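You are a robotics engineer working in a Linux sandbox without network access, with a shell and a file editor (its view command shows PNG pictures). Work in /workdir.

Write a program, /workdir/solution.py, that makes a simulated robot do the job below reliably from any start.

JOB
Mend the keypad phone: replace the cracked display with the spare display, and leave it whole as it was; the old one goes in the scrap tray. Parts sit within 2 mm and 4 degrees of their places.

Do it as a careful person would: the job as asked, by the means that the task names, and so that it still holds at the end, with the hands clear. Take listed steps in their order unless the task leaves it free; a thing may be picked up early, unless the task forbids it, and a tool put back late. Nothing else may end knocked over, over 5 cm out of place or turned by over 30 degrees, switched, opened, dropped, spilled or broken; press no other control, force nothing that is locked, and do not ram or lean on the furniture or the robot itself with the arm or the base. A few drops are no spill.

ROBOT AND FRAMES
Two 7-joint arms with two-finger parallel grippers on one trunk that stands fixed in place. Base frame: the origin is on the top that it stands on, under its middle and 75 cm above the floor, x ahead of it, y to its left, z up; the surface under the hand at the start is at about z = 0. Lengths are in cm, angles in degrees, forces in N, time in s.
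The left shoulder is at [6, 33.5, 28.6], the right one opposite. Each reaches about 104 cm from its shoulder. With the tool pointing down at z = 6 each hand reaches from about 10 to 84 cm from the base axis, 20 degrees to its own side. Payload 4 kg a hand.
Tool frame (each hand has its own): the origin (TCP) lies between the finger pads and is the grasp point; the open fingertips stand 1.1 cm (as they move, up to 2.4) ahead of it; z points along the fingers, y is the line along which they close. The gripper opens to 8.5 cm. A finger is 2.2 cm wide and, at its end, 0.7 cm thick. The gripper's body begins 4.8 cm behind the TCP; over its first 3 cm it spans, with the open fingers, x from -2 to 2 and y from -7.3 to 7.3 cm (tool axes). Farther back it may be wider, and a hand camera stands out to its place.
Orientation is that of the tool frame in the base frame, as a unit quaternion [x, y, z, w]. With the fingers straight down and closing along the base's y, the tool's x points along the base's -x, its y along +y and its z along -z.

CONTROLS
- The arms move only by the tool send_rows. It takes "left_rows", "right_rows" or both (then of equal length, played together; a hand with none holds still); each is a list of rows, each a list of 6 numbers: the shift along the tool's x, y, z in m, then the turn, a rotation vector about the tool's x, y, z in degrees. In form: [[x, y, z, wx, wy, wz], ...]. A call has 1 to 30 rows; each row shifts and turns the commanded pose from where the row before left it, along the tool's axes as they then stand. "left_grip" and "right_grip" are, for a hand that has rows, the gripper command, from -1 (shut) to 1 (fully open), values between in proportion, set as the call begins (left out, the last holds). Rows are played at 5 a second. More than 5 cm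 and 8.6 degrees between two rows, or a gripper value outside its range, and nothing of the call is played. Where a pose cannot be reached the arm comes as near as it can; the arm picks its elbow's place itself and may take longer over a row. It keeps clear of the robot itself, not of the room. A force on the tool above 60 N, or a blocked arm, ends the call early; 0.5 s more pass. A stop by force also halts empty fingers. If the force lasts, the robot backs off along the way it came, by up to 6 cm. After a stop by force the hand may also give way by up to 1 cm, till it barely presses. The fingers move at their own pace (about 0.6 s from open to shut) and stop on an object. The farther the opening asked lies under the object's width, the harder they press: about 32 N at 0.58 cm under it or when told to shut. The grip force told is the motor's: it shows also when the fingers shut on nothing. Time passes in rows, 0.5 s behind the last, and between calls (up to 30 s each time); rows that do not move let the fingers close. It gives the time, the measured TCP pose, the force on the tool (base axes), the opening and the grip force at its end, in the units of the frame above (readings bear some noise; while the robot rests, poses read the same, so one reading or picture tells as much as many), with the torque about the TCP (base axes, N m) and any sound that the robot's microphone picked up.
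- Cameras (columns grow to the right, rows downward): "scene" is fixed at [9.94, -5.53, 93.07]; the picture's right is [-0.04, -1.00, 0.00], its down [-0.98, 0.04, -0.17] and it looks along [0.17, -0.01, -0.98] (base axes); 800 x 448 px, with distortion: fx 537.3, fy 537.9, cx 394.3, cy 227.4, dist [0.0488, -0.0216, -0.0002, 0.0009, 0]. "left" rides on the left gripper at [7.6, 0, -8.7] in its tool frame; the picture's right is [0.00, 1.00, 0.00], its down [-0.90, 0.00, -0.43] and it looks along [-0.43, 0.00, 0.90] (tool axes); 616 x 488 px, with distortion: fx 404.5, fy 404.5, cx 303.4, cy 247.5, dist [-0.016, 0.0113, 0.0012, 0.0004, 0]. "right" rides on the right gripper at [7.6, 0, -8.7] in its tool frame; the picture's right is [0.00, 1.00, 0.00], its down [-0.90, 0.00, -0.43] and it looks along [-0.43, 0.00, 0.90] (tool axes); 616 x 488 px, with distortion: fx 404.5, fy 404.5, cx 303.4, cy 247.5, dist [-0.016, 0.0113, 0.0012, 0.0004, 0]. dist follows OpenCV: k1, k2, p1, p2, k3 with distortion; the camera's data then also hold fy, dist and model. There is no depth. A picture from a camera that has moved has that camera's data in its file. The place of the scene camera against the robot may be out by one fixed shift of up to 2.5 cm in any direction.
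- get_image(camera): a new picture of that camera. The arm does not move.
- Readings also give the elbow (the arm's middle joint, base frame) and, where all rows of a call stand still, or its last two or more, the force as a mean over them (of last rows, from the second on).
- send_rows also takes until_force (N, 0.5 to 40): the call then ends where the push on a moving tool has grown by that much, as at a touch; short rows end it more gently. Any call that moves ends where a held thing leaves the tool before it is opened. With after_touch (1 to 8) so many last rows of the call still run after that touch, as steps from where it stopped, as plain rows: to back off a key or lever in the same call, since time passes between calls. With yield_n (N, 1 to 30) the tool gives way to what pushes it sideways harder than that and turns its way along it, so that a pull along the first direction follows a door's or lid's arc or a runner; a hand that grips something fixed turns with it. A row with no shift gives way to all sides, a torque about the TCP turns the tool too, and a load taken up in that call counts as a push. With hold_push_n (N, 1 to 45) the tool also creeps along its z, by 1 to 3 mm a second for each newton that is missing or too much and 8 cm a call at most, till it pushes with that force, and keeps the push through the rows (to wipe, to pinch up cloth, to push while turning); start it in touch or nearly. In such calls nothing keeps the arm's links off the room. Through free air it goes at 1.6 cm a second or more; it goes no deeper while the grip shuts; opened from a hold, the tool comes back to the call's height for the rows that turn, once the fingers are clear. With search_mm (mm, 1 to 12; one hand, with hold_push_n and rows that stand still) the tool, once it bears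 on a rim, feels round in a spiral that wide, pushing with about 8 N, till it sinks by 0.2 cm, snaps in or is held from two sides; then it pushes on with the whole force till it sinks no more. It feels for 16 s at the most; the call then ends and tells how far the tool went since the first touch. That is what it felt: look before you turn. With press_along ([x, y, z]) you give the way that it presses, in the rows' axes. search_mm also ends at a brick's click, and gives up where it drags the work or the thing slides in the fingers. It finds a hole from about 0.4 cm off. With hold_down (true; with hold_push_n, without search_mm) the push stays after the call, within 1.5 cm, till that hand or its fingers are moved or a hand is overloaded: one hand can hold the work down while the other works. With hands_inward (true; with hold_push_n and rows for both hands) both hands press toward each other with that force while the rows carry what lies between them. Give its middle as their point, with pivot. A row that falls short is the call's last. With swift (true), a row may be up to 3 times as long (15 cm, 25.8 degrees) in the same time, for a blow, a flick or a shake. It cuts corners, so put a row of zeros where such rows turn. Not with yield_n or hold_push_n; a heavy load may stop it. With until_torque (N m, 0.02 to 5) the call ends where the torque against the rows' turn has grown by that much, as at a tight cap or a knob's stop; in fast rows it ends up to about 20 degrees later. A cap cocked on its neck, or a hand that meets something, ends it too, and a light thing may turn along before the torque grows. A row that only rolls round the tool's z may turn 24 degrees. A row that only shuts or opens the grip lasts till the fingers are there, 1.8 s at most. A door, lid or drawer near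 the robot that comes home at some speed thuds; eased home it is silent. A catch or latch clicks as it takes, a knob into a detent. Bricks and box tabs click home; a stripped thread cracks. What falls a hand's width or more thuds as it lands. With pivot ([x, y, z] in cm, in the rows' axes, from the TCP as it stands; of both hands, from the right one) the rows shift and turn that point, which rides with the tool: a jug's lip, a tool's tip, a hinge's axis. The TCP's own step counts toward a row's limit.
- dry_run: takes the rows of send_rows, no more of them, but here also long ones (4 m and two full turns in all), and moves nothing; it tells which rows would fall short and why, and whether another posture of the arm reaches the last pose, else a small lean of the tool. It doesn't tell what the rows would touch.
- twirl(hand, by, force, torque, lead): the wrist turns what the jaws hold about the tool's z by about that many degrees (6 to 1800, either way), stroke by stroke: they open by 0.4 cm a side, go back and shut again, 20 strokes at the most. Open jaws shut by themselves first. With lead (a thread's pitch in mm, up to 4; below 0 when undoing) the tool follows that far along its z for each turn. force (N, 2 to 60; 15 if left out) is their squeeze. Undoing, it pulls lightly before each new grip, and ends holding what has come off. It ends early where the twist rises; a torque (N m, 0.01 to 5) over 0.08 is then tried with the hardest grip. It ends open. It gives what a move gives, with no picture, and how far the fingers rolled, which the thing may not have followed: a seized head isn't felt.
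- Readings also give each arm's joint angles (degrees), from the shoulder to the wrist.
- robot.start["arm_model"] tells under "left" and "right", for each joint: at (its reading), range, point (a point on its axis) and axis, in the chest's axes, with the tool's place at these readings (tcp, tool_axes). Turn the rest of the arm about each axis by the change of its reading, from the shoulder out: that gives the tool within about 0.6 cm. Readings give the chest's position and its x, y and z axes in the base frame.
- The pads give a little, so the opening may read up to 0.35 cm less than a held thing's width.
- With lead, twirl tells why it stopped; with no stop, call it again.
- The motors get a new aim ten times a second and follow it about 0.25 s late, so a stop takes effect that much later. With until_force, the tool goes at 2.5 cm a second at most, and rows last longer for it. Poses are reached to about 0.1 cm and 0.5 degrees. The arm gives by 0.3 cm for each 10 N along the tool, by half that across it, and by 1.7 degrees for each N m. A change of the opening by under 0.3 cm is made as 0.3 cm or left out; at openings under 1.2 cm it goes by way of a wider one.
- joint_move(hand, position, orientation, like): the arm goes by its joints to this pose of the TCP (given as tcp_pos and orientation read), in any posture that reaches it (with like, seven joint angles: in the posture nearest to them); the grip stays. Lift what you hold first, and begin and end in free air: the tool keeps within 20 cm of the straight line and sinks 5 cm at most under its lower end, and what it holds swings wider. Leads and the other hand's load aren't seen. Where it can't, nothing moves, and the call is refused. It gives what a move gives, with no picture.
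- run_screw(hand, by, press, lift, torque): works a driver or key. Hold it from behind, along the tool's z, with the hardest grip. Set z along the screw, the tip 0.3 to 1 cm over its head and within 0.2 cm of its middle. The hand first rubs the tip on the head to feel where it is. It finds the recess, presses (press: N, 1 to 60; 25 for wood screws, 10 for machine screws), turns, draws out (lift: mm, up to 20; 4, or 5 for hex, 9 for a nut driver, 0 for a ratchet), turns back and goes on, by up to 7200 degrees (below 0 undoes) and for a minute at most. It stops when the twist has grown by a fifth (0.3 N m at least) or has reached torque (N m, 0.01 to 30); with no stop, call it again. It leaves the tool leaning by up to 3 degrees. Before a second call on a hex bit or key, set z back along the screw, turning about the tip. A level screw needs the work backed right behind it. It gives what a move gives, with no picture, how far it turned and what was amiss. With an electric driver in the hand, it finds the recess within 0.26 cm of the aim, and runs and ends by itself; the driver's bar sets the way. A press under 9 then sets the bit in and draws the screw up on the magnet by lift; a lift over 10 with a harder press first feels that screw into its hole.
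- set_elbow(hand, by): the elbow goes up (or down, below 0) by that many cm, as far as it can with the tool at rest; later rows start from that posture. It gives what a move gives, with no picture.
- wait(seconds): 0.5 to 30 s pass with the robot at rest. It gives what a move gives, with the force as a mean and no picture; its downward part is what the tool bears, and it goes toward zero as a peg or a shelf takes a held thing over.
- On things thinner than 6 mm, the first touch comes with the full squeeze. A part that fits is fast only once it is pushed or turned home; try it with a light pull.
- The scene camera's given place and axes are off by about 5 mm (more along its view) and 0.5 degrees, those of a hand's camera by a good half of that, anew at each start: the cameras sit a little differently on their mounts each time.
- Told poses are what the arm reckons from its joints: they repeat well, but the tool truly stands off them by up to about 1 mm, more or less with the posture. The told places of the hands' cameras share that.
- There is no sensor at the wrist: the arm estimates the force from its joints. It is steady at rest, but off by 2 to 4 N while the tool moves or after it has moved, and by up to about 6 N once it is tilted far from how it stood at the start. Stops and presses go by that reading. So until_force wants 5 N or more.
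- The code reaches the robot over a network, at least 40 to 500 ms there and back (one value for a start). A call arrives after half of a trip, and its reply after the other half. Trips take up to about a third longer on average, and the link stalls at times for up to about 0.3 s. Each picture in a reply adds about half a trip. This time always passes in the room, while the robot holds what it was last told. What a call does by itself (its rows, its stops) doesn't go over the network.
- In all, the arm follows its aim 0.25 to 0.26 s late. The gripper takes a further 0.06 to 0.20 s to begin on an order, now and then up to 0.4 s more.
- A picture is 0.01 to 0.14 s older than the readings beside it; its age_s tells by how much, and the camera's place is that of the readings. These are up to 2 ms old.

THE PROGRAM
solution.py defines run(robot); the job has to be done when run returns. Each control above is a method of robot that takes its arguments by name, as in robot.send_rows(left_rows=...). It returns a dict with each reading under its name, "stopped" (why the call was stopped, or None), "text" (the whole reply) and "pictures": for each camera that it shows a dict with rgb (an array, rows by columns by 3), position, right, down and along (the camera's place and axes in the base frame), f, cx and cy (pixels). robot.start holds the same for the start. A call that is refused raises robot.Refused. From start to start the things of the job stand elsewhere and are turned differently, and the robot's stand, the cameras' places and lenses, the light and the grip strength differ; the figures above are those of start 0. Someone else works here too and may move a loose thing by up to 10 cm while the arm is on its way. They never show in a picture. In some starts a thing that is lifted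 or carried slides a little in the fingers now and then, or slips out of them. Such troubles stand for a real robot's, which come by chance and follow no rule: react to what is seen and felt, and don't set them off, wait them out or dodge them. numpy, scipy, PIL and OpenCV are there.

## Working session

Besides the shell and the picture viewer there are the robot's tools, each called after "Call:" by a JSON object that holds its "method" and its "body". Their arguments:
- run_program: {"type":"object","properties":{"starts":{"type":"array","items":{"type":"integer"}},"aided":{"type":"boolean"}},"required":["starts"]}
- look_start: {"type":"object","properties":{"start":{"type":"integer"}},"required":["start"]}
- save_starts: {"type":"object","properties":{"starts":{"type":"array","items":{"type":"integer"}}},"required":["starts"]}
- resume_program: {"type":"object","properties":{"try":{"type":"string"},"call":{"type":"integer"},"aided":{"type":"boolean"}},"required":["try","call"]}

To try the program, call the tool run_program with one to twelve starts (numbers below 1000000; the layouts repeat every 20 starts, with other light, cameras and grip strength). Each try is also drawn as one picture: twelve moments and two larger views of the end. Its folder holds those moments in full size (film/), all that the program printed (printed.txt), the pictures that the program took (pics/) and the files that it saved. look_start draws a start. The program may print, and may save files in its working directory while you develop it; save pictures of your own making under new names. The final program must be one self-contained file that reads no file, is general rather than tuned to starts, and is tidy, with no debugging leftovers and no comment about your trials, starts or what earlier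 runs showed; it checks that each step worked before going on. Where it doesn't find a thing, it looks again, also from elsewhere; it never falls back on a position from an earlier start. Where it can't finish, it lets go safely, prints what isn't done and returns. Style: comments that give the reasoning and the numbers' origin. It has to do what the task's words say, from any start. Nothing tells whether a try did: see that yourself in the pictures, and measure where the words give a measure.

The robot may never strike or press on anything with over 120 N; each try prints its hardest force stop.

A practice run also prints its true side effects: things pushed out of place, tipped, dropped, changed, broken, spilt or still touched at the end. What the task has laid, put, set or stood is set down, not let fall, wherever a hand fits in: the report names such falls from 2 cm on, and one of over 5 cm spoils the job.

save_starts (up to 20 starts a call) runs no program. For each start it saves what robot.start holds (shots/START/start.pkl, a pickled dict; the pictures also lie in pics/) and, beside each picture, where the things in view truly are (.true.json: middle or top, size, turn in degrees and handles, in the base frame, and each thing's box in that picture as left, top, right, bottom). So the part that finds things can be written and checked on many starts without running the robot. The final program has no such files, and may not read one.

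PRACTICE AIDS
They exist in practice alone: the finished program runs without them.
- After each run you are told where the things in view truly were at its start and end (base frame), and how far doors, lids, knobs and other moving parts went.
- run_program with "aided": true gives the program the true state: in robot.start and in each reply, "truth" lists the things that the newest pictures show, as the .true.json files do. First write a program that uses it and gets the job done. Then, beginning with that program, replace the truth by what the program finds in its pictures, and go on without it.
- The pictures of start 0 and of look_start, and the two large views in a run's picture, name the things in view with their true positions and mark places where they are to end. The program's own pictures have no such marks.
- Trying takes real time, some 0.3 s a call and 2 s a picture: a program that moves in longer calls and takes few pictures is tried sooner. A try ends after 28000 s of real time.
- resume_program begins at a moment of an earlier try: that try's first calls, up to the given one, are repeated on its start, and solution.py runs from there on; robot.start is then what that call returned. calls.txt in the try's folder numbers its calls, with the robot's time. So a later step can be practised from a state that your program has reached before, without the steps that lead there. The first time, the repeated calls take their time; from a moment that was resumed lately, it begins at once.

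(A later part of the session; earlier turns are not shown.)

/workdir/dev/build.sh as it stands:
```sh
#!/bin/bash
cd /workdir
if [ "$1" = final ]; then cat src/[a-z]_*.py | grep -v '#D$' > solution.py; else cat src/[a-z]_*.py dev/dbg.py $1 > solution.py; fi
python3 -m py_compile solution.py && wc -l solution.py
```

Call:
{"method": "run_program", "body": {"starts": [60,61,63,66,67,70,71,72,73,75,76,79], "aided": true}}

```text
start 60: the program ran to its end; ended at 454 s after 316 calls; force stops 0; side effects: none; picture: runs/074_start60/film.png
truly, at the start (base frame, cm): spare display middle [26.5, 11.3, 1.3], turned -86.0 degrees; keypad middle [26.2, -5.0, 2.3], turned -90.0 degrees; display bezel middle [31.3, -5.0, 2.2], turned -90.0 degrees; phone cover middle [28.8, -5.0, 2.2], turned -90.0 degrees; cracked display middle [31.5, -5.0, 2.2], turned -90.0 degrees; scrap top [27.6, -21.6, 0.4], turned -90.0 degrees; leaflet middle [57.3, -4.9, 13.3], turned -97.0 degrees; scrap tray middle [27.6, -21.6, 1.1], turned -90.0 degrees; parts mat middle [31.6, 16.2, 0.6], turned -86.0 degrees; keypad phone middle [28.8, -5.0, 1.5], turned -90.0 degrees
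truly, at the end (base frame, cm): spare display middle [31.5, -5.0, 2.2], turned -90.0 degrees; keypad middle [26.2, -5.0, 2.3], turned -90.0 degrees; display bezel middle [31.2, -5.0, 2.2], turned -90.0 degrees; phone cover middle [28.8, -5.0, 2.2], turned -90.0 degrees; cracked display middle [27.7, -21.6, 0.6], turned -124.0 degrees; scrap top [27.6, -21.6, 0.4], turned -90.0 degrees; parts mat middle [31.6, 16.2, 0.6], turned -86.0 degrees; keypad phone middle [28.8, -5.0, 1.5], turned -90.0 degrees; leaflet middle [57.3, -4.9, 13.3], turned -97.0 degrees; scrap tray middle [27.6, -21.6, 1.1], turned -90.0 degrees
The phone is whole again with the spare display, and the cracked one is in the scrap tray. drops 6

start 61: the program ran to its end; ended at 510 s after 376 calls; force stops 0; side effects: none; picture: runs/074_start61/film.png
truly, at the start (base frame, cm): spare display middle [21.8, 12.2, 1.3], turned -85.0 degrees; keypad middle [26.2, -5.0, 2.3], turned -90.0 degrees; display bezel middle [31.3, -5.0, 2.2], turned -90.0 degrees; phone cover middle [28.8, -5.0, 2.2], turned -90.0 degrees; cracked display middle [31.5, -5.0, 2.2], turned -90.0 degrees; scrap top [25.2, -22.2, 0.4], turned -66.0 degrees; leaflet middle [55.9, -4.3, 13.3], turned -85.0 degrees; scrap tray middle [25.2, -22.2, 1.1], turned -66.0 degrees; parts mat middle [26.9, 17.1, 0.6], turned -85.0 degrees
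truly, at the end (base frame, cm): spare display middle [31.6, -5.0, 2.2], turned -90.0 degrees; keypad middle [26.3, -5.0, 2.3], turned -90.0 degrees; display bezel middle [31.3, -5.0, 2.2], turned -90.0 degrees; phone cover middle [28.8, -5.0, 2.2], turned -90.0 degrees; cracked display middle [25.2, -22.2, 0.6], turned -125.0 degrees; scrap top [25.2, -22.2, 0.4], turned -66.0 degrees; parts mat middle [26.9, 17.2, 0.6], turned -85.0 degrees; keypad phone middle [28.8, -5.0, 1.5], turned -90.0 degrees; leaflet middle [55.9, -4.3, 13.3], turned -85.0 degrees; scrap tray middle [25.2, -22.2, 1.1], turned -66.0 degrees
The phone is whole again with the spare display, and the cracked one is in the scrap tray. drops 6

start 63: the program ran to its end; ended at 350 s after 265 calls; force stops 0; side effects: none; picture: runs/074_start63/film.png
truly, at the start (base frame, cm): spare display middle [24.4, 11.6, 1.3], turned -93.0 degrees; keypad middle [26.2, -5.0, 2.3], turned -90.0 degrees; display bezel middle [31.3, -5.0, 2.2], turned -90.0 degrees; phone cover middle [28.8, -5.0, 2.2], turned -90.0 degrees; cracked display middle [31.5, -5.0, 2.2], turned -90.0 degrees; scrap top [17.2, -18.3, 0.4], turned -65.0 degrees; leaflet middle [55.1, -7.4, 13.3], turned -90.0 degrees; parts mat middle [30.1, 15.8, 0.6], turned -93.0 degrees; keypad phone middle [28.8, -5.0, 1.5], turned -90.0 degrees; scrap tray middle [17.2, -18.3, 1.1], turned -65.0 degrees
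truly, at the end (base frame, cm): spare display middle [31.5, -5.0, 2.2], turned -90.0 degrees; keypad middle [26.3, -5.0, 2.3], turned -90.0 degrees; display bezel middle [31.3, -5.0, 2.2], turned -90.0 degrees; phone cover middle [28.8, -5.0, 2.2], turned -90.0 degrees; cracked display middle [18.7, -16.7, 0.6], turned -135.0 degrees; scrap top [17.2, -18.3, 0.4], turned -65.0 degrees; parts mat middle [30.1, 15.8, 0.6], turned -93.0 degrees; keypad phone middle [28.8, -5.0, 1.5], turned -90.0 degrees; leaflet middle [55.1, -7.4, 13.3], turned -90.0 degrees; scrap tray middle [17.2, -18.3, 1.1], turned -65.0 degrees
The phone is whole again with the spare display, and the cracked one is in the scrap tray. drops 6

start 66: the program ran to its end; ended at 439 s after 343 calls; force stops 0; side effects: none; picture: runs/074_start66/film.png
truly, at the start (base frame, cm): spare display middle [20.4, 11.8, 1.3], turned -115.0 degrees; keypad middle [21.2, -5.0, 2.3], turned -90.0 degrees; display bezel middle [26.3, -5.0, 2.2], turned -90.0 degrees; phone cover middle [23.8, -5.0, 2.2], turned -90.0 degrees; cracked display middle [26.5, -5.0, 2.2], turned -90.0 degrees; scrap top [23.3, -16.3, 0.4], turned 104.0 degrees; leaflet middle [53.6, -1.7, 13.3], turned -86.0 degrees; parts mat middle [27.3, 13.5, 0.6], turned -115.0 degrees; scrap tray middle [23.3, -16.3, 1.1], turned 104.0 degrees; keypad phone middle [23.8, -5.0, 1.5], turned -90.0 degrees
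truly, at the end (base frame, cm): spare display middle [26.5, -5.0, 2.2], turned -90.0 degrees; keypad middle [21.2, -5.0, 2.3], turned -90.0 degrees; display bezel middle [26.2, -5.0, 2.2], turned -90.0 degrees; phone cover middle [23.8, -5.0, 2.2], turned -90.0 degrees; cracked display middle [23.3, -16.4, 0.6], turned -126.0 degrees; scrap top [23.3, -16.3, 0.4], turned 104.0 degrees; parts mat middle [27.3, 13.5, 0.6], turned -115.0 degrees; keypad phone middle [23.8, -5.0, 1.5], turned -90.0 degrees; leaflet middle [53.6, -1.7, 13.3], turned -86.0 degrees; scrap tray middle [23.3, -16.3, 1.1], turned 104.0 degrees
The phone is whole again with the spare display, and the cracked one is in the scrap tray. drops 4

start 67: the program ran to its end; ended at 554 s after 364 calls; force stops 0; side effects: none; picture: runs/074_start67/film.png
truly, at the start (base frame, cm): spare display middle [25.3, 6.3, 1.3], turned -92.0 degrees; keypad middle [26.2, -5.0, 2.3], turned -90.0 degrees; display bezel middle [31.3, -5.0, 2.2], turned -90.0 degrees; phone cover middle [28.8, -5.0, 2.2], turned -90.0 degrees; cracked display middle [31.5, -5.0, 2.2], turned -90.0 degrees; scrap top [21.5, -19.6, 0.4], turned -55.0 degrees; leaflet middle [56.7, -7.2, 13.3], turned -84.0 degrees; parts mat middle [30.9, 10.7, 0.6], turned -92.0 degrees; keypad phone middle [28.8, -5.0, 1.5], turned -90.0 degrees; scrap tray middle [21.5, -19.6, 1.1], turned -55.0 degrees
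truly, at the end (base frame, cm): spare display middle [31.5, -5.0, 2.2], turned -90.0 degrees; keypad middle [26.3, -5.0, 2.3], turned -90.0 degrees; display bezel middle [31.3, -5.0, 2.2], turned -90.0 degrees; phone cover middle [28.8, -5.0, 2.2], turned -90.0 degrees; cracked display middle [21.5, -19.6, 0.6], turned -127.0 degrees; scrap top [21.5, -19.6, 0.4], turned -55.0 degrees; parts mat middle [30.9, 10.7, 0.6], turned -92.0 degrees; keypad phone middle [28.8, -5.0, 1.5], turned -90.0 degrees; leaflet middle [56.7, -7.2, 13.3], turned -84.0 degrees; scrap tray middle [21.5, -19.6, 1.1], turned -55.0 degrees
The phone is whole again with the spare display, and the cracked one is in the scrap tray. drops 5

start 70: the program ran to its end; ended at 446 s after 321 calls; force stops 0; side effects: none; picture: runs/074_start70/film.png
truly, at the start (base frame, cm): spare display middle [19.6, 14.8, 1.3], turned -121.0 degrees; keypad middle [26.2, -5.0, 2.3], turned -90.0 degrees; display bezel middle [31.3, -5.0, 2.2], turned -90.0 degrees; phone cover middle [28.8, -5.0, 2.2], turned -90.0 degrees; cracked display middle [31.5, -5.0, 2.2], turned -90.0 degrees; scrap top [34.1, -21.2, 0.4], turned -109.0 degrees; leaflet middle [57.2, -12.4, 13.3], turned -94.0 degrees; parts mat middle [26.6, 15.8, 0.6], turned -121.0 degrees; scrap tray middle [34.1, -21.2, 1.1], turned -109.0 degrees; keypad phone middle [28.8, -5.0, 1.5], turned -90.0 degrees; shield can middle [44.5, 47.2, 1.2], turned -90.0 degrees
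truly, at the end (base frame, cm): spare display middle [31.5, -5.0, 2.2], turned -90.0 degrees; keypad middle [26.3, -5.0, 2.3], turned -90.0 degrees; display bezel middle [31.3, -5.0, 2.2], turned -90.0 degrees; phone cover middle [28.8, -5.0, 2.2], turned -90.0 degrees; cracked display middle [34.1, -21.1, 0.6], turned -122.0 degrees; scrap top [34.1, -21.2, 0.4], turned -109.0 degrees; parts mat middle [26.6, 15.8, 0.6], turned -121.0 degrees; keypad phone middle [28.8, -5.0, 1.5], turned -90.0 degrees; leaflet middle [57.2, -12.4, 13.3], turned -94.0 degrees; scrap tray middle [34.1, -21.2, 1.1], turned -109.0 degrees
The phone is whole again with the spare display, and the cracked one is in the scrap tray. drops 6

start 71: the program ran to its end; ended at 463 s after 346 calls; force stops 0; side effects: none; picture: runs/074_start71/film.png
truly, at the start (base frame, cm): spare display middle [17.6, 5.0, 1.3], turned -103.0 degrees; keypad middle [21.2, -10.0, 2.3], turned -90.0 degrees; display bezel middle [26.3, -10.0, 2.2], turned -90.0 degrees; phone cover middle [23.8, -10.0, 2.2], turned -90.0 degrees; cracked display middle [26.5, -10.0, 2.2], turned -90.0 degrees; scrap top [27.2, -23.9, 0.4], turned -115.0 degrees; leaflet middle [51.9, -1.1, 13.3], turned -91.0 degrees; keypad phone middle [23.8, -10.0, 1.5], turned -90.0 degrees; parts mat middle [23.9, 8.2, 0.6], turned -103.0 degrees; scrap tray middle [27.2, -23.9, 1.1], turned -115.0 degrees
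truly, at the end (base frame, cm): spare display middle [26.5, -10.0, 2.2], turned -90.0 degrees; keypad middle [21.3, -10.0, 2.3], turned -90.0 degrees; display bezel middle [26.3, -10.0, 2.2], turned -90.0 degrees; phone cover middle [23.8, -10.0, 2.2], turned -90.0 degrees; cracked display middle [27.3, -24.0, 0.6], turned -125.0 degrees; scrap top [27.2, -23.9, 0.4], turned -115.0 degrees; parts mat middle [23.8, 8.3, 0.6], turned -102.0 degrees; leaflet middle [51.9, -1.1, 13.3], turned -91.0 degrees; keypad phone middle [23.8, -10.0, 1.5], turned -90.0 degrees; shield can middle [39.5, 42.2, 1.2], turned -90.0 degrees; scrap tray middle [27.2, -23.9, 1.1], turned -115.0 degrees
The phone is whole again with the spare display, and the cracked one is in the scrap tray. drops 6

start 72: the program ran to its end; ended at 437 s after 308 calls; force stops 0; side effects: none; picture: runs/074_start72/film.png
truly, at the start (base frame, cm): spare display middle [24.3, 8.2, 1.3], turned -78.0 degrees; keypad middle [26.2, -5.0, 2.3], turned -90.0 degrees; display bezel middle [31.3, -5.0, 2.2], turned -90.0 degrees; phone cover middle [28.8, -5.0, 2.2], turned -90.0 degrees; cracked display middle [31.5, -5.0, 2.2], turned -90.0 degrees; scrap top [24.2, -19.3, 0.4], turned -115.0 degrees; leaflet middle [56.2, -7.3, 13.3], turned -87.0 degrees; parts mat middle [28.7, 13.8, 0.6], turned -78.0 degrees; scrap tray middle [24.2, -19.3, 1.1], turned -115.0 degrees; keypad phone middle [28.8, -5.0, 1.5], turned -90.0 degrees; shield can middle [44.5, 47.2, 1.2], turned -90.0 degrees
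truly, at the end (base frame, cm): spare display middle [31.5, -5.0, 2.2], turned -90.0 degrees; keypad middle [26.3, -5.0, 2.3], turned -90.0 degrees; display bezel middle [31.3, -5.0, 2.2], turned -90.0 degrees; phone cover middle [28.8, -5.0, 2.2], turned -90.0 degrees; cracked display middle [24.3, -19.4, 0.6], turned -125.0 degrees; scrap top [24.2, -19.4, 0.4], turned -115.0 degrees; parts mat middle [28.0, 13.7, 0.6], turned -78.0 degrees; keypad phone middle [28.8, -5.0, 1.5], turned -90.0 degrees; leaflet middle [56.2, -7.3, 13.3], turned -87.0 degrees; scrap tray middle [24.2, -19.4, 1.1], turned -115.0 degrees
The phone is whole again with the spare display, and the cracked one is in the scrap tray. drops 6

start 73: the program ran to its end; ended at 555 s after 405 calls; force stops 0; side effects: none; picture: runs/074_start73/film.png
truly, at the start (base frame, cm): spare display middle [15.1, 6.7, 1.3], turned -70.0 degrees; keypad middle [21.2, -5.0, 2.3], turned -90.0 degrees; display bezel middle [26.3, -5.0, 2.2], turned -90.0 degrees; phone cover middle [23.8, -5.0, 2.2], turned -90.0 degrees; cracked display middle [26.5, -5.0, 2.2], turned -90.0 degrees; scrap top [13.5, -17.5, 0.4], turned -80.0 degrees; leaflet middle [52.7, -0.7, 13.3], turned -92.0 degrees
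truly, at the end (base frame, cm): spare display middle [26.6, -5.0, 2.2], turned -90.0 degrees; keypad middle [21.3, -5.0, 2.3], turned -90.0 degrees; display bezel middle [26.3, -5.0, 2.2], turned -90.0 degrees; phone cover middle [23.8, -5.0, 2.2], turned -90.0 degrees; cracked display middle [13.5, -17.6, 0.6], turned -131.0 degrees; scrap top [13.5, -17.5, 0.4], turned -80.0 degrees; parts mat middle [18.7, 13.0, 0.6], turned -71.0 degrees; keypad phone middle [23.8, -5.0, 1.5], turned -90.0 degrees; leaflet middle [52.7, -0.7, 13.3], turned -92.0 degrees; scrap tray middle [13.5, -17.5, 1.1], turned -80.0 degrees
The phone is whole again with the spare display, and the cracked one is in the scrap tray. drops 6

start 75: the program ran to its end; ended at 662 s after 428 calls; force stops 0; side effects: none; picture: runs/074_start75/film.png
truly, at the start (base frame, cm): spare display middle [25.1, 12.0, 1.3], turned -95.0 degrees; keypad middle [26.2, -5.0, 2.3], turned -90.0 degrees; display bezel middle [31.3, -5.0, 2.2], turned -90.0 degrees; phone cover middle [28.8, -5.0, 2.2], turned -90.0 degrees; cracked display middle [31.5, -5.0, 2.2], turned -90.0 degrees; scrap top [35.6, -27.4, 0.4], turned -114.0 degrees; leaflet middle [57.2, -15.4, 13.3], turned -85.0 degrees; scrap tray middle [35.6, -27.4, 1.1], turned -114.0 degrees; parts mat middle [31.0, 16.0, 0.6], turned -95.0 degrees; keypad phone middle [28.8, -5.0, 1.5], turned -90.0 degrees
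truly, at the end (base frame, cm): spare display middle [31.5, -5.0, 2.2], turned -90.0 degrees; keypad middle [26.2, -5.1, 2.3], turned -90.0 degrees; display bezel middle [31.2, -5.0, 2.2], turned -89.0 degrees; phone cover middle [28.8, -5.0, 2.2], turned -90.0 degrees; cracked display middle [36.3, -27.1, 0.6], turned -127.0 degrees; scrap top [35.6, -27.5, 0.4], turned -114.0 degrees; parts mat middle [31.0, 16.3, 0.6], turned -95.0 degrees; keypad phone middle [28.8, -5.0, 1.5], turned -90.0 degrees; leaflet middle [57.2, -15.4, 13.3], turned -85.0 degrees
The phone is whole again with the spare display, and the cracked one is in the scrap tray. drops 6

start 76: the program ran to its end; ended at 361 s after 287 calls; force stops 0; side effects: none; picture: runs/074_start76/film.png
truly, at the start (base frame, cm): spare display middle [28.6, 11.5, 1.3], turned -90.0 degrees; keypad middle [26.2, -5.0, 2.3], turned -90.0 degrees; display bezel middle [31.3, -5.0, 2.2], turned -90.0 degrees; phone cover middle [28.8, -5.0, 2.2], turned -90.0 degrees; cracked display middle [31.5, -5.0, 2.2], turned -90.0 degrees; scrap top [33.6, -24.5, 0.4], turned -101.0 degrees; leaflet middle [59.6, -14.0, 13.3], turned -93.0 degrees; parts mat middle [34.1, 15.9, 0.6], turned -90.0 degrees; scrap tray middle [33.6, -24.5, 1.1], turned -101.0 degrees; keypad phone middle [28.8, -5.0, 1.5], turned -90.0 degrees
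truly, at the end (base frame, cm): spare display middle [31.6, -5.0, 2.2], turned -90.0 degrees; keypad middle [26.3, -5.0, 2.3], turned -90.0 degrees; display bezel middle [31.3, -5.0, 2.2], turned -90.0 degrees; phone cover middle [28.8, -5.0, 2.2], turned -90.0 degrees; cracked display middle [33.6, -24.5, 0.6], turned -122.0 degrees; scrap top [33.6, -24.5, 0.4], turned -101.0 degrees; parts mat middle [34.1, 15.9, 0.6], turned -90.0 degrees; keypad phone middle [28.8, -5.0, 1.5], turned -90.0 degrees; leaflet middle [59.6, -14.0, 13.3], turned -93.0 degrees; scrap tray middle [33.6, -24.5, 1.1], turned -101.0 degrees
The phone is whole again with the spare display, and the cracked one is in the scrap tray. drops 6

start 79: the program ran to its end; ended at 424 s after 304 calls; force stops 0; side effects: none; picture: runs/074_start79/film.png
truly, at the start (base frame, cm): spare display middle [19.6, 8.9, 1.3], turned -123.0 degrees; keypad middle [26.2, -10.0, 2.3], turned -90.0 degrees; display bezel middle [31.3, -10.0, 2.2], turned -90.0 degrees; phone cover middle [28.8, -10.0, 2.2], turned -90.0 degrees; cracked display middle [31.5, -10.0, 2.2], turned -90.0 degrees; scrap top [32.0, -31.3, 0.4], turned -126.0 degrees; leaflet middle [56.4, -1.6, 13.3], turned -90.0 degrees; scrap tray middle [32.0, -31.3, 1.1], turned -126.0 degrees; keypad phone middle [28.8, -10.0, 1.5], turned -90.0 degrees; parts mat middle [26.6, 9.6, 0.6], turned -123.0 degrees
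truly, at the end (base frame, cm): spare display middle [31.5, -10.0, 2.2], turned -90.0 degrees; keypad middle [26.3, -10.0, 2.3], turned -90.0 degrees; display bezel middle [31.3, -10.0, 2.2], turned -90.0 degrees; phone cover middle [28.8, -10.0, 2.2], turned -90.0 degrees; cracked display middle [32.1, -31.4, 0.6], turned -124.0 degrees; scrap top [32.0, -31.3, 0.4], turned -126.0 degrees; parts mat middle [26.6, 9.6, 0.6], turned -123.0 degrees; keypad phone middle [28.8, -10.0, 1.5], turned -90.0 degrees; leaflet middle [56.4, -1.6, 13.3], turned -90.0 degrees; scrap tray middle [32.0, -31.3, 1.1], turned -126.0 degrees
The phone is whole again with the spare display, and the cracked one is in the scrap tray. drops 6
```

```bash
cd /workdir && dev/build.sh final && wc -l solution.py && diff solution.py dev/final_074.py && echo same; awk 'length>120' solution.py; grep -nE 'note\(|#D|dbg|show\(|open\(|pickle' solution.py
```

```text
1334 solution.py
1334 solution.py
same
```

```bash
cd /workdir && sed -n 1,420p solution.py
```

```text
"""Mend the keypad phone: swap its cracked display for the spare one.

The phone is a stack: display, bezel (snaps on; its tongue lies under the
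keypad), keypad, cover (snaps on).  The parts come off from the top and wait on
the parts mat, the cracked display goes into the scrap tray, and the stack is
built up again on the spare.

The seats leave only about 0.6 mm of play, far less than the cameras' errors.  So
every part has a drawn model that is fitted to the hand camera's picture, and a
part is steered onto its seat by where it and the phone lie in the same picture.

Lengths are in cm, angles in degrees, forces in N; a pose is a 4 x 4 matrix.
"""
from contextlib import suppress

import cv2
import numpy as np
from scipy.spatial.transform import Rotation


# ------------------------------------------------------------------ poses

def shift(x=0.0, y=0.0, z=0.0):
    pose = np.eye(4)
    pose[:3, 3] = x, y, z
    return pose


def turn(x=0.0, y=0.0, z=0.0):
    """A turn about the origin, given as a rotation vector."""
    pose = np.eye(4)
    pose[:3, :3] = Rotation.from_rotvec([x, y, z], degrees=True).as_matrix()
    return pose


def inverse(pose):
    return np.linalg.inv(pose)


def carry(pose, points):
    return np.asarray(points, float) @ pose[:3, :3].T + pose[:3, 3]


def angles(pose):
    return Rotation.from_matrix(pose[:3, :3]).as_rotvec(degrees=True)


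def yaw_of(pose):
    return np.degrees(np.arctan2(-pose[0, 1], pose[1, 1]))


def tilt_of(pose):
    return np.degrees(np.arccos(np.clip(abs(pose[2, 2]), 0, 1)))


def levelled(pose):
    return shift(*pose[:3, 3]) @ turn(z=yaw_of(pose))


def outline(pose, half_x, half_y):
    """A rectangle round a pose, as seen from above."""
    corners = [(half_x, half_y, 0), (half_x, -half_y, 0), (-half_x, -half_y, 0), (-half_x, half_y, 0)]
    return carry(pose, corners)[:, :2].astype(np.float32)


def overlap(outline_a, outline_b):
    return cv2.intersectConvexConvex(outline_a, outline_b)[0] > 0


def ramp(value, low, high):
    return np.clip((value - low) / (high - low), 0, 1)


# ------------------------------------------------------------------ what things look like

HUES = {"red": 2, "orange": 26, "yellow": 46, "green": 143}
COLOURS = list(HUES) + ["light", "dark", "any"]


def colour_shares(rgb):
    """How well each pixel fits each of COLOURS, from 0 to 1; the bare table is rgb (1, 1, 1)."""
    hsv = cv2.cvtColor(np.maximum(rgb, 1e-3).astype(np.float32), cv2.COLOR_RGB2HSV)
    hue, saturation, value = np.moveaxis(hsv, -1, 0)
    vivid = ramp(saturation, 0.25, 0.45) * ramp(value, 0.12, 0.25)
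    shares = [vivid * np.exp(-(((hue - own + 180) % 360 - 180) / (40 if name == "green" else 14)) ** 2)
              for name, own in HUES.items()]
    bright = ramp(value, 0.35, 0.6)
    return np.stack(shares + [(1 - vivid) * bright, (1 - vivid) * (1 - bright), np.ones_like(hue)])


class Model:
    """A thing's looks in its own frame (x along it, z = 0 on its top): edges, spots and patches of colour."""

    def __init__(self, length, width, height, slack=1.5):
        self.length, self.width, self.height = length, width, height
        self.slack = slack                  # px by which a true edge may miss the drawn one
        self.edges = np.zeros((0, 12))      # place, along, outward, wall's depth, inner and outer colour
        self.spots = np.zeros((0, 6))       # place, half length and width of its window, colour channel
        self.patches = np.zeros((0, 4))     # place, colour
        self.plain = np.zeros((0, 3))       # places that are plain grey, for a thing that is faint on the table
        self.solids = [(-length / 2, length / 2, -width / 2, width / 2)]    # what hides the things under it

    def edge(self, start, end, outward, inner, outer="any", wall=0.0):
        """A straight edge.  Where the wall under it faces the camera, the wall's foot is the outline."""
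        start, end = np.array(start, float), np.array(end, float)
        length = np.linalg.norm(end - start)
        count = int(np.clip(length / 0.2, 2, 24))
        rows = [[*(start + (end - start) * (i + 0.5) / count), *((end - start) / length), *outward,
                 wall, COLOURS.index(inner), COLOURS.index(outer)] for i in range(count)]
        self.edges = np.vstack([self.edges, rows])

    def box(self, near, far, half, z, inner, outer="any", wall=0.0, corner=0.2, hole=False, sides="nfrl"):
        """The near, far, right and left edge of a rectangle or a hole, without its corners."""
        out = -1 if hole else 1
        for side, x, way in (("n", near, -out), ("f", far, out)):
            if side in sides:
                self.edge((x, corner - half, z), (x, half - corner, z), (way, 0, 0), inner, outer, wall)
        for side, y, way in (("r", -half, -out), ("l", half, out)):
            if side in sides:
                self.edge((near + corner, y, z), (far - corner, y, z), (0, way, 0), inner, outer, wall)

    def spot(self, place, half_length, half_width, channel):
        self.spots = np.vstack([self.spots, [*place, half_length, half_width, channel]])

    def patch(self, xs, ys, colour, z=0.0):
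        self.patches = np.vstack([self.patches, [[x, y, z, COLOURS.index(colour)] for x in xs for y in ys]])

    def add(self, other, pose):
        """Take in another model, shifted or stretched into this one's frame."""
        for kind in ("edges", "spots", "patches"):
            rows = getattr(other, kind).copy()
            rows[:, :3] = carry(pose, rows[:, :3])
            setattr(self, kind, np.vstack([getattr(self, kind), rows]))
        return self

    def outline(self, pose, margin=0.0):
        return outline(pose, self.length / 2 + margin, self.width / 2 + margin)

    def corners(self):
        return block((-self.length / 2, self.length / 2), (-self.width / 2, self.width / 2), (-self.height, 0))


def block(xs, ys, zs):
    return np.array([[x, y, z] for x in xs for y in ys for z in zs], float)


# The figures below were measured on hand camera pictures of each part from several sides.  A
# part's x points from the keypad end of the phone (near) to its display end (far).

def draw_cover():
    cover = Model(11.6, 5.0, 0.8, slack=2)
    cover.box(-5.80, 5.80, 2.484, -0.07, "red", wall=0.8, corner=0.8)
    cover.box(-4.948, -0.327, 1.939, 0.0, "red", hole=True)             # window for the keys
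    cover.box(0.791, 4.808, 1.959, 0.0, "red", wall=0.17, hole=True)    # window with the glass
    cover.patch((-5.35, 0.0, 0.5, 5.1), (-1.5, -0.9, 0.9, 1.5), "red")
    cover.patch((-4, -2, 2, 4), (-2.2, 2.2), "red")
    cover.solids = [(-5.8, -4.9, -2.5, 2.5), (-0.3, 0.8, -2.5, 2.5), (4.8, 5.8, -2.5, 2.5),
                    (-5.8, 5.8, -2.5, -2.0), (-5.8, 5.8, 2.0, 2.5)]
    return cover


def draw_keypad():
    keypad = Model(5.3, 4.2, 0.72)
    signs = [[(-1.848, -1.275), (-1.847, 0.009), (-1.744, 1.292)],      # centroid of each key's white sign
             [(-0.917, -1.278), (-0.922, 0.008), (-0.869, 1.286)],
             [(0.001, -1.269), (0.012, 0.005), (-0.005, 1.274)],
             [(0.928, -1.291), (0.922, 0.001), (0.901, 1.290)],
             [(1.884, -1.270), (1.860, 0.025), (1.882, 1.285)]]
    for row in range(-2, 3):
        for column in range(-1, 2):
            x, y = 0.9 * row, 1.3 * column
            colour = ("red", "dark", "green")[column + 1] if row == 2 else "dark"
            keypad.spot((*signs[row + 2][column + 1], 0.0), 0.33, 0.42, 2)
            keypad.patch([x], [y - 0.42, y + 0.42], colour)
            if abs(row) == 2:
                end = 2.267 * row / 2
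                keypad.edge((end, y - 0.42, -0.06), (end, y + 0.42, -0.06), (row / 2, 0, 0), colour, "light", 0.21)
            if column:
                side = 1.875 * column
                keypad.edge((x - 0.22, side, -0.06), (x + 0.22, side, -0.06), (0, column, 0), colour, "light", 0.21)
    for colour, y in (("red", -1.3), ("green", 1.3)):                   # these tell which way round it lies
        keypad.patch((1.6, 2.1), (y - 0.42, y + 0.42), colour)
    keypad.patch((-2.47, 2.55), (-1.6, -0.8, 0, 0.8, 1.6), "light", z=-0.38)        # its white base
    keypad.patch((-1.35, -0.45, 0.45, 1.35), (-2.02, 2.02), "light", z=-0.38)
    return keypad


def draw_squeezed_keypad(squeeze, endwise):
    """A grip of 23 N makes the rubber 3.5 % narrower, one of 39 N 4.9 %; each % looks like 1 mm more distance."""
    stretch = np.ones(4)
    stretch[0 if endwise else 1] = 0.984 - 0.00085 * squeeze
    return Model(KEYPAD.length, KEYPAD.width, KEYPAD.height).add(KEYPAD, np.diag(stretch))


def draw_bezel():
    bezel = Model(5.05, 4.3, 0.44)
    bezel.box(-2.524, 2.524, 2.173, 0.0, "light", sides="frl")          # its bright walls mirror what is near
    bezel.box(-1.742, 1.984, 1.589, 0.0, "light", hole=True)
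    bezel.edge((-3.03, -0.95, -0.4), (-3.03, 0.95, -0.4), (-1, 0, 0), "light")      # the tongue
    bezel.patch((-2.8, -2.3, -1.95, 2.25), (-0.8, 0, 0.8), "light")
    bezel.patch((-1.5, 0, 1.5), (-1.88, 1.88), "light")
    along = np.linspace(-1.7, 1.7, 9)                                   # the middle of each of its four bars
    bezel.plain = np.vstack([block((-2.13, 2.25), along, [0]), block(along, (-1.88, 1.88), [0])])
    bezel.solids = [(-3.05, 2.55, -2.2, 2.2)]
    return bezel


def draw_display():
    """Its outline is left out: in the phone the seat's white rim runs right beside it."""
    display = Model(4.4, 3.6, 0.39)
    display.box(-1.784, 2.080, 1.638, 0.0, "dark", "light")             # the screen
    display.box(-2.137, -1.889, 0.9, 0.0, "orange", "light", corner=0.1, sides="nf")    # the tab
    display.patch((-1.2, 0, 1.5), (-1.1, 0.3, 1.1), "dark")
    display.patch([-2.01], (-0.6, -0.3, 0, 0.3, 0.6), "orange")
    display.patch([-2.0], (-1.5, -1.2, 1.2, 1.5), "light")
    return display


def draw_display_back():
    back = Model(4.4, 3.6, 0.39)
    back.box(-2.2, 2.2, 1.8, 0.0, "light")
    back.patch((-1.5, 0, 1.5), (-1.2, 0, 1.2), "light")
    return back


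def draw_board(pads):
    """The phone's green board; its frame is the phone's.  Without pads: only what shows beside a keypad."""
    board = Model(11.9, 5.0, 0.95)
    board.box(-5.591, 5.591, 2.25, -0.107, "green", "dark", corner=0.4, sides="n")
    board.box(-5.346, 5.346, 2.2, 0.066, "light", "green", wall=0.066, corner=0.3, sides="n")
    if pads:
        board.box(-5.263, -0.4, 2.129, 0.066, "light", "green", wall=0.066, corner=0.3, hole=True, sides="nrl")
        for x in -2.822 + 0.9 * np.arange(-2, 3):
            for y in (-1.3, 0, 1.3):
                board.spot((x, y, 0.0), 0.42, 0.42, 0)
                board.patch([x], [y], "yellow")
            board.patch([x], (-0.65, 0.65), "green")
    return board


def draw_mat():
    mat = Model(20.0, 18.0, 0.3, slack=3)
    mat.box(-10, 10, 9, 0.0, "orange", wall=0.2, corner=1.0)
    for x in RIBS:                                                      # these tell which way round it lies
        mat.box(x - 0.4, x + 0.4, 8, RIB_HEIGHT, "orange", "orange", corner=0.5, sides="nf")
    mat.patch((-9, -2, 9), (-8, -4, 0, 4, 8), "orange")
    return mat


def draw_tray():
    tray = Model(11.0, 10.0, 2.2, slack=5)
    tray.box(-5.5, 5.5, 5.0, 0.0, "yellow", wall=2.1, corner=1.0)
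    tray.patch((-3.5, 0, 3.5), (-3, 0, 3), "yellow", z=-1.8)
    return tray


def draw_fingers():
    """The outline of the fully open pads in the tool frame: 2.2 wide, tips 1.1 ahead of the TCP."""
    fingers = Model(2.2, 8.5, 3.73)
    for side in (-1, 1):
        y = 4.25 * side
        fingers.edge((0.6, y, 1.1), (-0.6, y, 1.1), (0, 0, 1), "dark")
        fingers.edge((-1.1, y, 0.5), (-1.1, y, -2.5), (-1, 0, 0), "dark")
        fingers.edge((0.951, y + 0.05 * side, 0.951), (0.951, y + 0.66 * side, 0.951), (1, 0, 1), "dark")
        fingers.edge((-1.1, y + 0.03 * side, -2.632), (-1.1, y + 0.3 * side, -2.632), (-1, 0, -1), "dark")
    return fingers


RIBS, RIB_HEIGHT = (0.5, 3.2, 5.9), 0.75
COVER, KEYPAD, BEZEL, DISPLAY = draw_cover(), draw_keypad(), draw_bezel(), draw_display()
DISPLAY_BACK, MAT, TRAY, FINGERS = draw_display_back(), draw_mat(), draw_tray(), draw_fingers()
PLATE = Model(16.4, 8.4, 1.0)       # of the fixture that holds the phone; only its size is needed


# ------------------------------------------------------------------ finding things in a picture

class View:
    """One picture with its camera's pose, and which of its pixels are not hidden."""

    def __init__(self, picture, camera=None):
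        if camera is None:
            camera = shift(*picture["position"])
            axes = np.column_stack([picture["right"], picture["down"], picture["along"]])
            camera[:3, :3] = Rotation.from_matrix(axes).as_matrix()
        self.picture, self.camera = picture, camera
        rgb = cv2.GaussianBlur(picture["rgb"].astype(np.float32), (0, 0), 0.6)
        # The grey table gives the camera's brightness and colour cast.
        value = rgb.max(axis=2)
        grey = (rgb.min(axis=2) > 0.72 * value) & (value > 0.5 * np.percentile(value, 95))
        self.rgb = rgb / np.median(rgb[grey], axis=0)
        self.free = np.ones(value.shape, np.float32)

    def project(self, points):
        local = carry(inverse(self.camera), points)
        depth = np.maximum(local[..., 2], 0.5)
        x, y = np.clip(local[..., 0] / depth, -2, 2), np.clip(local[..., 1] / depth, -2, 2)
        k1, k2, p1, p2, k3 = self.picture["dist"]
        r2 = np.minimum(x * x + y * y, 1.2)
        scale = 1 + r2 * (k1 + r2 * (k2 + r2 * k3))
        x, y = (x * scale + 2 * p1 * x * y + p2 * (r2 + 2 * x * x),
                y * scale + 2 * p2 * x * y + p1 * (r2 + 2 * y * y))
        return np.stack([self.picture["f"] * x + self.picture["cx"],
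                         self.picture["fy"] * y + self.picture["cy"]], axis=-1)

    def hide(self, points):
        """Leave out the pixels behind a convex body, from now on."""
        cv2.fillConvexPoly(self.free, cv2.convexHull(self.project(points).round().astype(np.int32)), 0)

    def sample(self, pixels):
        """The colours at a 2-d array of pixels, and which of them can be seen."""
        pixels = pixels.astype(np.float32)
        return (cv2.remap(self.rgb, pixels, None, cv2.INTER_CUBIC, borderMode=cv2.BORDER_REPLICATE),
                cv2.remap(self.free, pixels, None, cv2.INTER_NEAREST) > 0.5)

    def plan(self, frame, half_x, half_y, cell):
        """The plane z = 0 of a frame as seen from straight above; rows follow x, columns y."""
        xs, ys = (cell * np.arange(-round(half / cell), round(half / cell) + 1) for half in (half_x, half_y))
        grid = np.stack([*np.meshgrid(xs, ys, indexing="ij"), np.zeros((len(xs), len(ys)))], axis=-1)
        return self.sample(self.project(carry(frame, grid)))

    def slopes(self, frame, half, cell):
        """A smoothed square plan, with its colour's relative slopes along x and y and how plain grey each cell is."""
        rgb, seen = self.plan(frame, half, half, cell / 2)
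        rgb, seen = cv2.GaussianBlur(rgb, (0, 0), 0.9)[::2, ::2], seen[::2, ::2]
        slopes = np.gradient(rgb, axis=(0, 1)) / (rgb.mean(axis=2, keepdims=True) + 0.2)
        # Shading stays under 0.1 a cell, and shade over 0.45; keys, rims and cracks have slopes of 0.3 and more.
        plain = ramp(np.linalg.norm(slopes, axis=(0, 3)), 0.22, 0.08) * ramp(rgb.min(axis=2), 0.28, 0.42)
        return rgb, seen, slopes, plain


def match_edges(view, model, pose, reach):
    """For each edge point in sight: its place, the way across it in the picture, where along
    that way the picture has such an edge (within reach, px), and how clear that edge is."""
    edges = model.edges
    eye = carry(inverse(pose), view.camera[:3, 3])
    places = edges[:, :3].copy()
    places[:, 2] -= edges[:, 9] * (np.sum((eye - places) * edges[:, 6:9], axis=1) > 0)
    pixels = view.project(carry(pose, places))
    along = view.project(carry(pose, places + 0.05 * edges[:, 3:6])) - pixels
    along /= np.linalg.norm(along, axis=1, keepdims=True) + 1e-9
    across = along[:, ::-1] * [1, -1]
    outward = view.project(carry(pose, places + 0.05 * edges[:, 6:9])) - pixels
    across *= np.sign(np.sum(across * outward, axis=1, keepdims=True))

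    steps = np.arange(-reach - 2.5, reach + 2.6, 0.5)
    line = pixels[:, None] + steps[:, None] * across[:, None]
    rgb, seen = view.sample(line)
    rgb = (rgb + sum(view.sample(line + 1.5 * way * along[:, None])[0] for way in (-1, 1))) / 3
    shares, rows = colour_shares(rgb), np.arange(len(edges))
    inner, outer = shares[edges[:, 10].astype(int), rows], shares[edges[:, 11].astype(int), rows]
    outer = np.where(edges[:, 11:] == COLOURS.index("any"), 1 - 0.6 * inner, outer)
    # An edge is a peak of the colour's slope, with the right colours 2 px to either side.
    slope = np.linalg.norm(rgb[:, 5:-3] - rgb[:, 3:-5], axis=2)
    contrast = slope / (rgb[:, 4:-4].mean(axis=2) + 0.2)
    clear = contrast / (contrast + 0.08) * (0.15 + 0.85 * inner[:, :-8]) * (0.15 + 0.85 * outer[:, 8:])
    before, here, after = slope[:, :-2], slope[:, 1:-1], slope[:, 2:]
    peak = (here > before) & (here >= after) & seen[:, 1:-9] & seen[:, 9:-1]
    clear = clear[:, 1:-1] * peak
    best = np.argmax(clear * np.exp(-0.5 * (steps[5:-5] / max(reach, 1)) ** 2), axis=1)
    before, here, after = before[rows, best], here[rows, best], after[rows, best]
    offset = steps[5:-5][best] + 0.25 * np.clip((after - before) / (2 * here - before - after + 1e-9), -1, 1)
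    middle = len(steps) // 2
    shown = seen[:, middle - 4] & seen[:, middle + 4]
    return (places[shown], across[shown], (np.sum(pixels * across, axis=1) + offset)[shown],
            clear[rows, best][shown])


def match_spots(view, model, pose):
    """Matches like those of edges: each bright spot's centroid gives one across and one along the picture."""
    spots = model.spots
    steps = np.linspace(-1, 1, 21)
    grid = np.stack([*np.meshgrid(steps, steps), np.zeros((21, 21))], axis=-1).reshape(-1, 3)
    window = spots[:, None, :3] + grid * np.c_[spots[:, 3:5], np.zeros(len(spots))][:, None]
    rgb, seen = view.sample(view.project(carry(pose, window)))
    value = rgb[np.arange(len(spots)), :, spots[:, 5].astype(int)]
    low, high = np.percentile(value, [15, 98], axis=1, keepdims=True)
    weight = ramp((value - low) / (high - low + 1e-6), 0.25, 0.75)
    centroids = np.sum(weight[..., None] * window, axis=1) / (weight.sum(axis=1, keepdims=True) + 1e-9)
    clear = ramp((high / (low + 0.05))[:, 0], 1.2, 1.7)
    shown = seen.all(axis=1)
    return (np.repeat(spots[shown, :3], 2, axis=0), np.tile(np.eye(2), (shown.sum(), 1)),
            view.project(carry(pose, centroids[shown])).ravel(), np.repeat(clear[shown], 2))


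class Fit:
    """A model's pose in a picture, with the shares of it that are in sight and that match."""

    NUDGES = [move(*(0.01 * axis)) for move in (shift, turn) for axis in np.eye(3)]
    SPOT_WORTH = 3.0    # a spot averages over about as many pixels as three edge points

    def __init__(self, view, model, guess, spread, reaches=(9, 6, 4, 3, 2)):
        """spread: how far the pose may be from the guess, along and about its own axes."""
        self.pose, self.sight, self.match = guess, 0.0, 0.0
        for reach in reaches:
            places, ways, found, clear = match_edges(view, model, self.pose, reach)
            worth = np.ones(len(found))
            if len(model.spots):
                spots = match_spots(view, model, self.pose)
                places, ways, found, clear = map(np.concatenate, zip((places, ways, found, clear), spots))
                worth = np.append(worth, np.full(len(spots[2]), self.SPOT_WORTH))
            if len(found) < 12:
                return

            def misses(pose):
                return np.sum(view.project(carry(pose, places)) * ways, axis=1) - found

            # Least squares that trust a match the less the farther it misses.
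            for slack in (reach / 1.5, reach / 3, reach / 4):
                miss = misses(self.pose)
                slopes = np.column_stack([(misses(self.pose @ nudge) - miss) / 0.01 for nudge in self.NUDGES])
                weight = worth * clear / (1 + (miss / slack) ** 2) ** 2
                strayed = inverse(guess) @ self.pose
                strayed, hold = np.append(strayed[:3, 3], angles(strayed)), 1 / np.square(spread)
                step = -np.linalg.solve(slopes.T @ (slopes * weight[:, None]) + np.diag(hold),
                                        slopes.T @ (weight * miss) + hold * strayed)
                self.pose = self.pose @ shift(*step[:3]) @ turn(*step[3:])
        self.sight = worth.sum() / (len(model.edges) + 2 * self.SPOT_WORTH * len(model.spots))
        # Lengthwise edges also match a pose that is off lengthwise, so the worse direction counts.
        hit = worth * ramp(clear, 0.03, 0.15) * ramp(abs(misses(self.pose)), model.slack, model.slack / 2)
        ends = view.project(carry(self.pose, [[0, 0, 0], [1, 0, 0]]))
```

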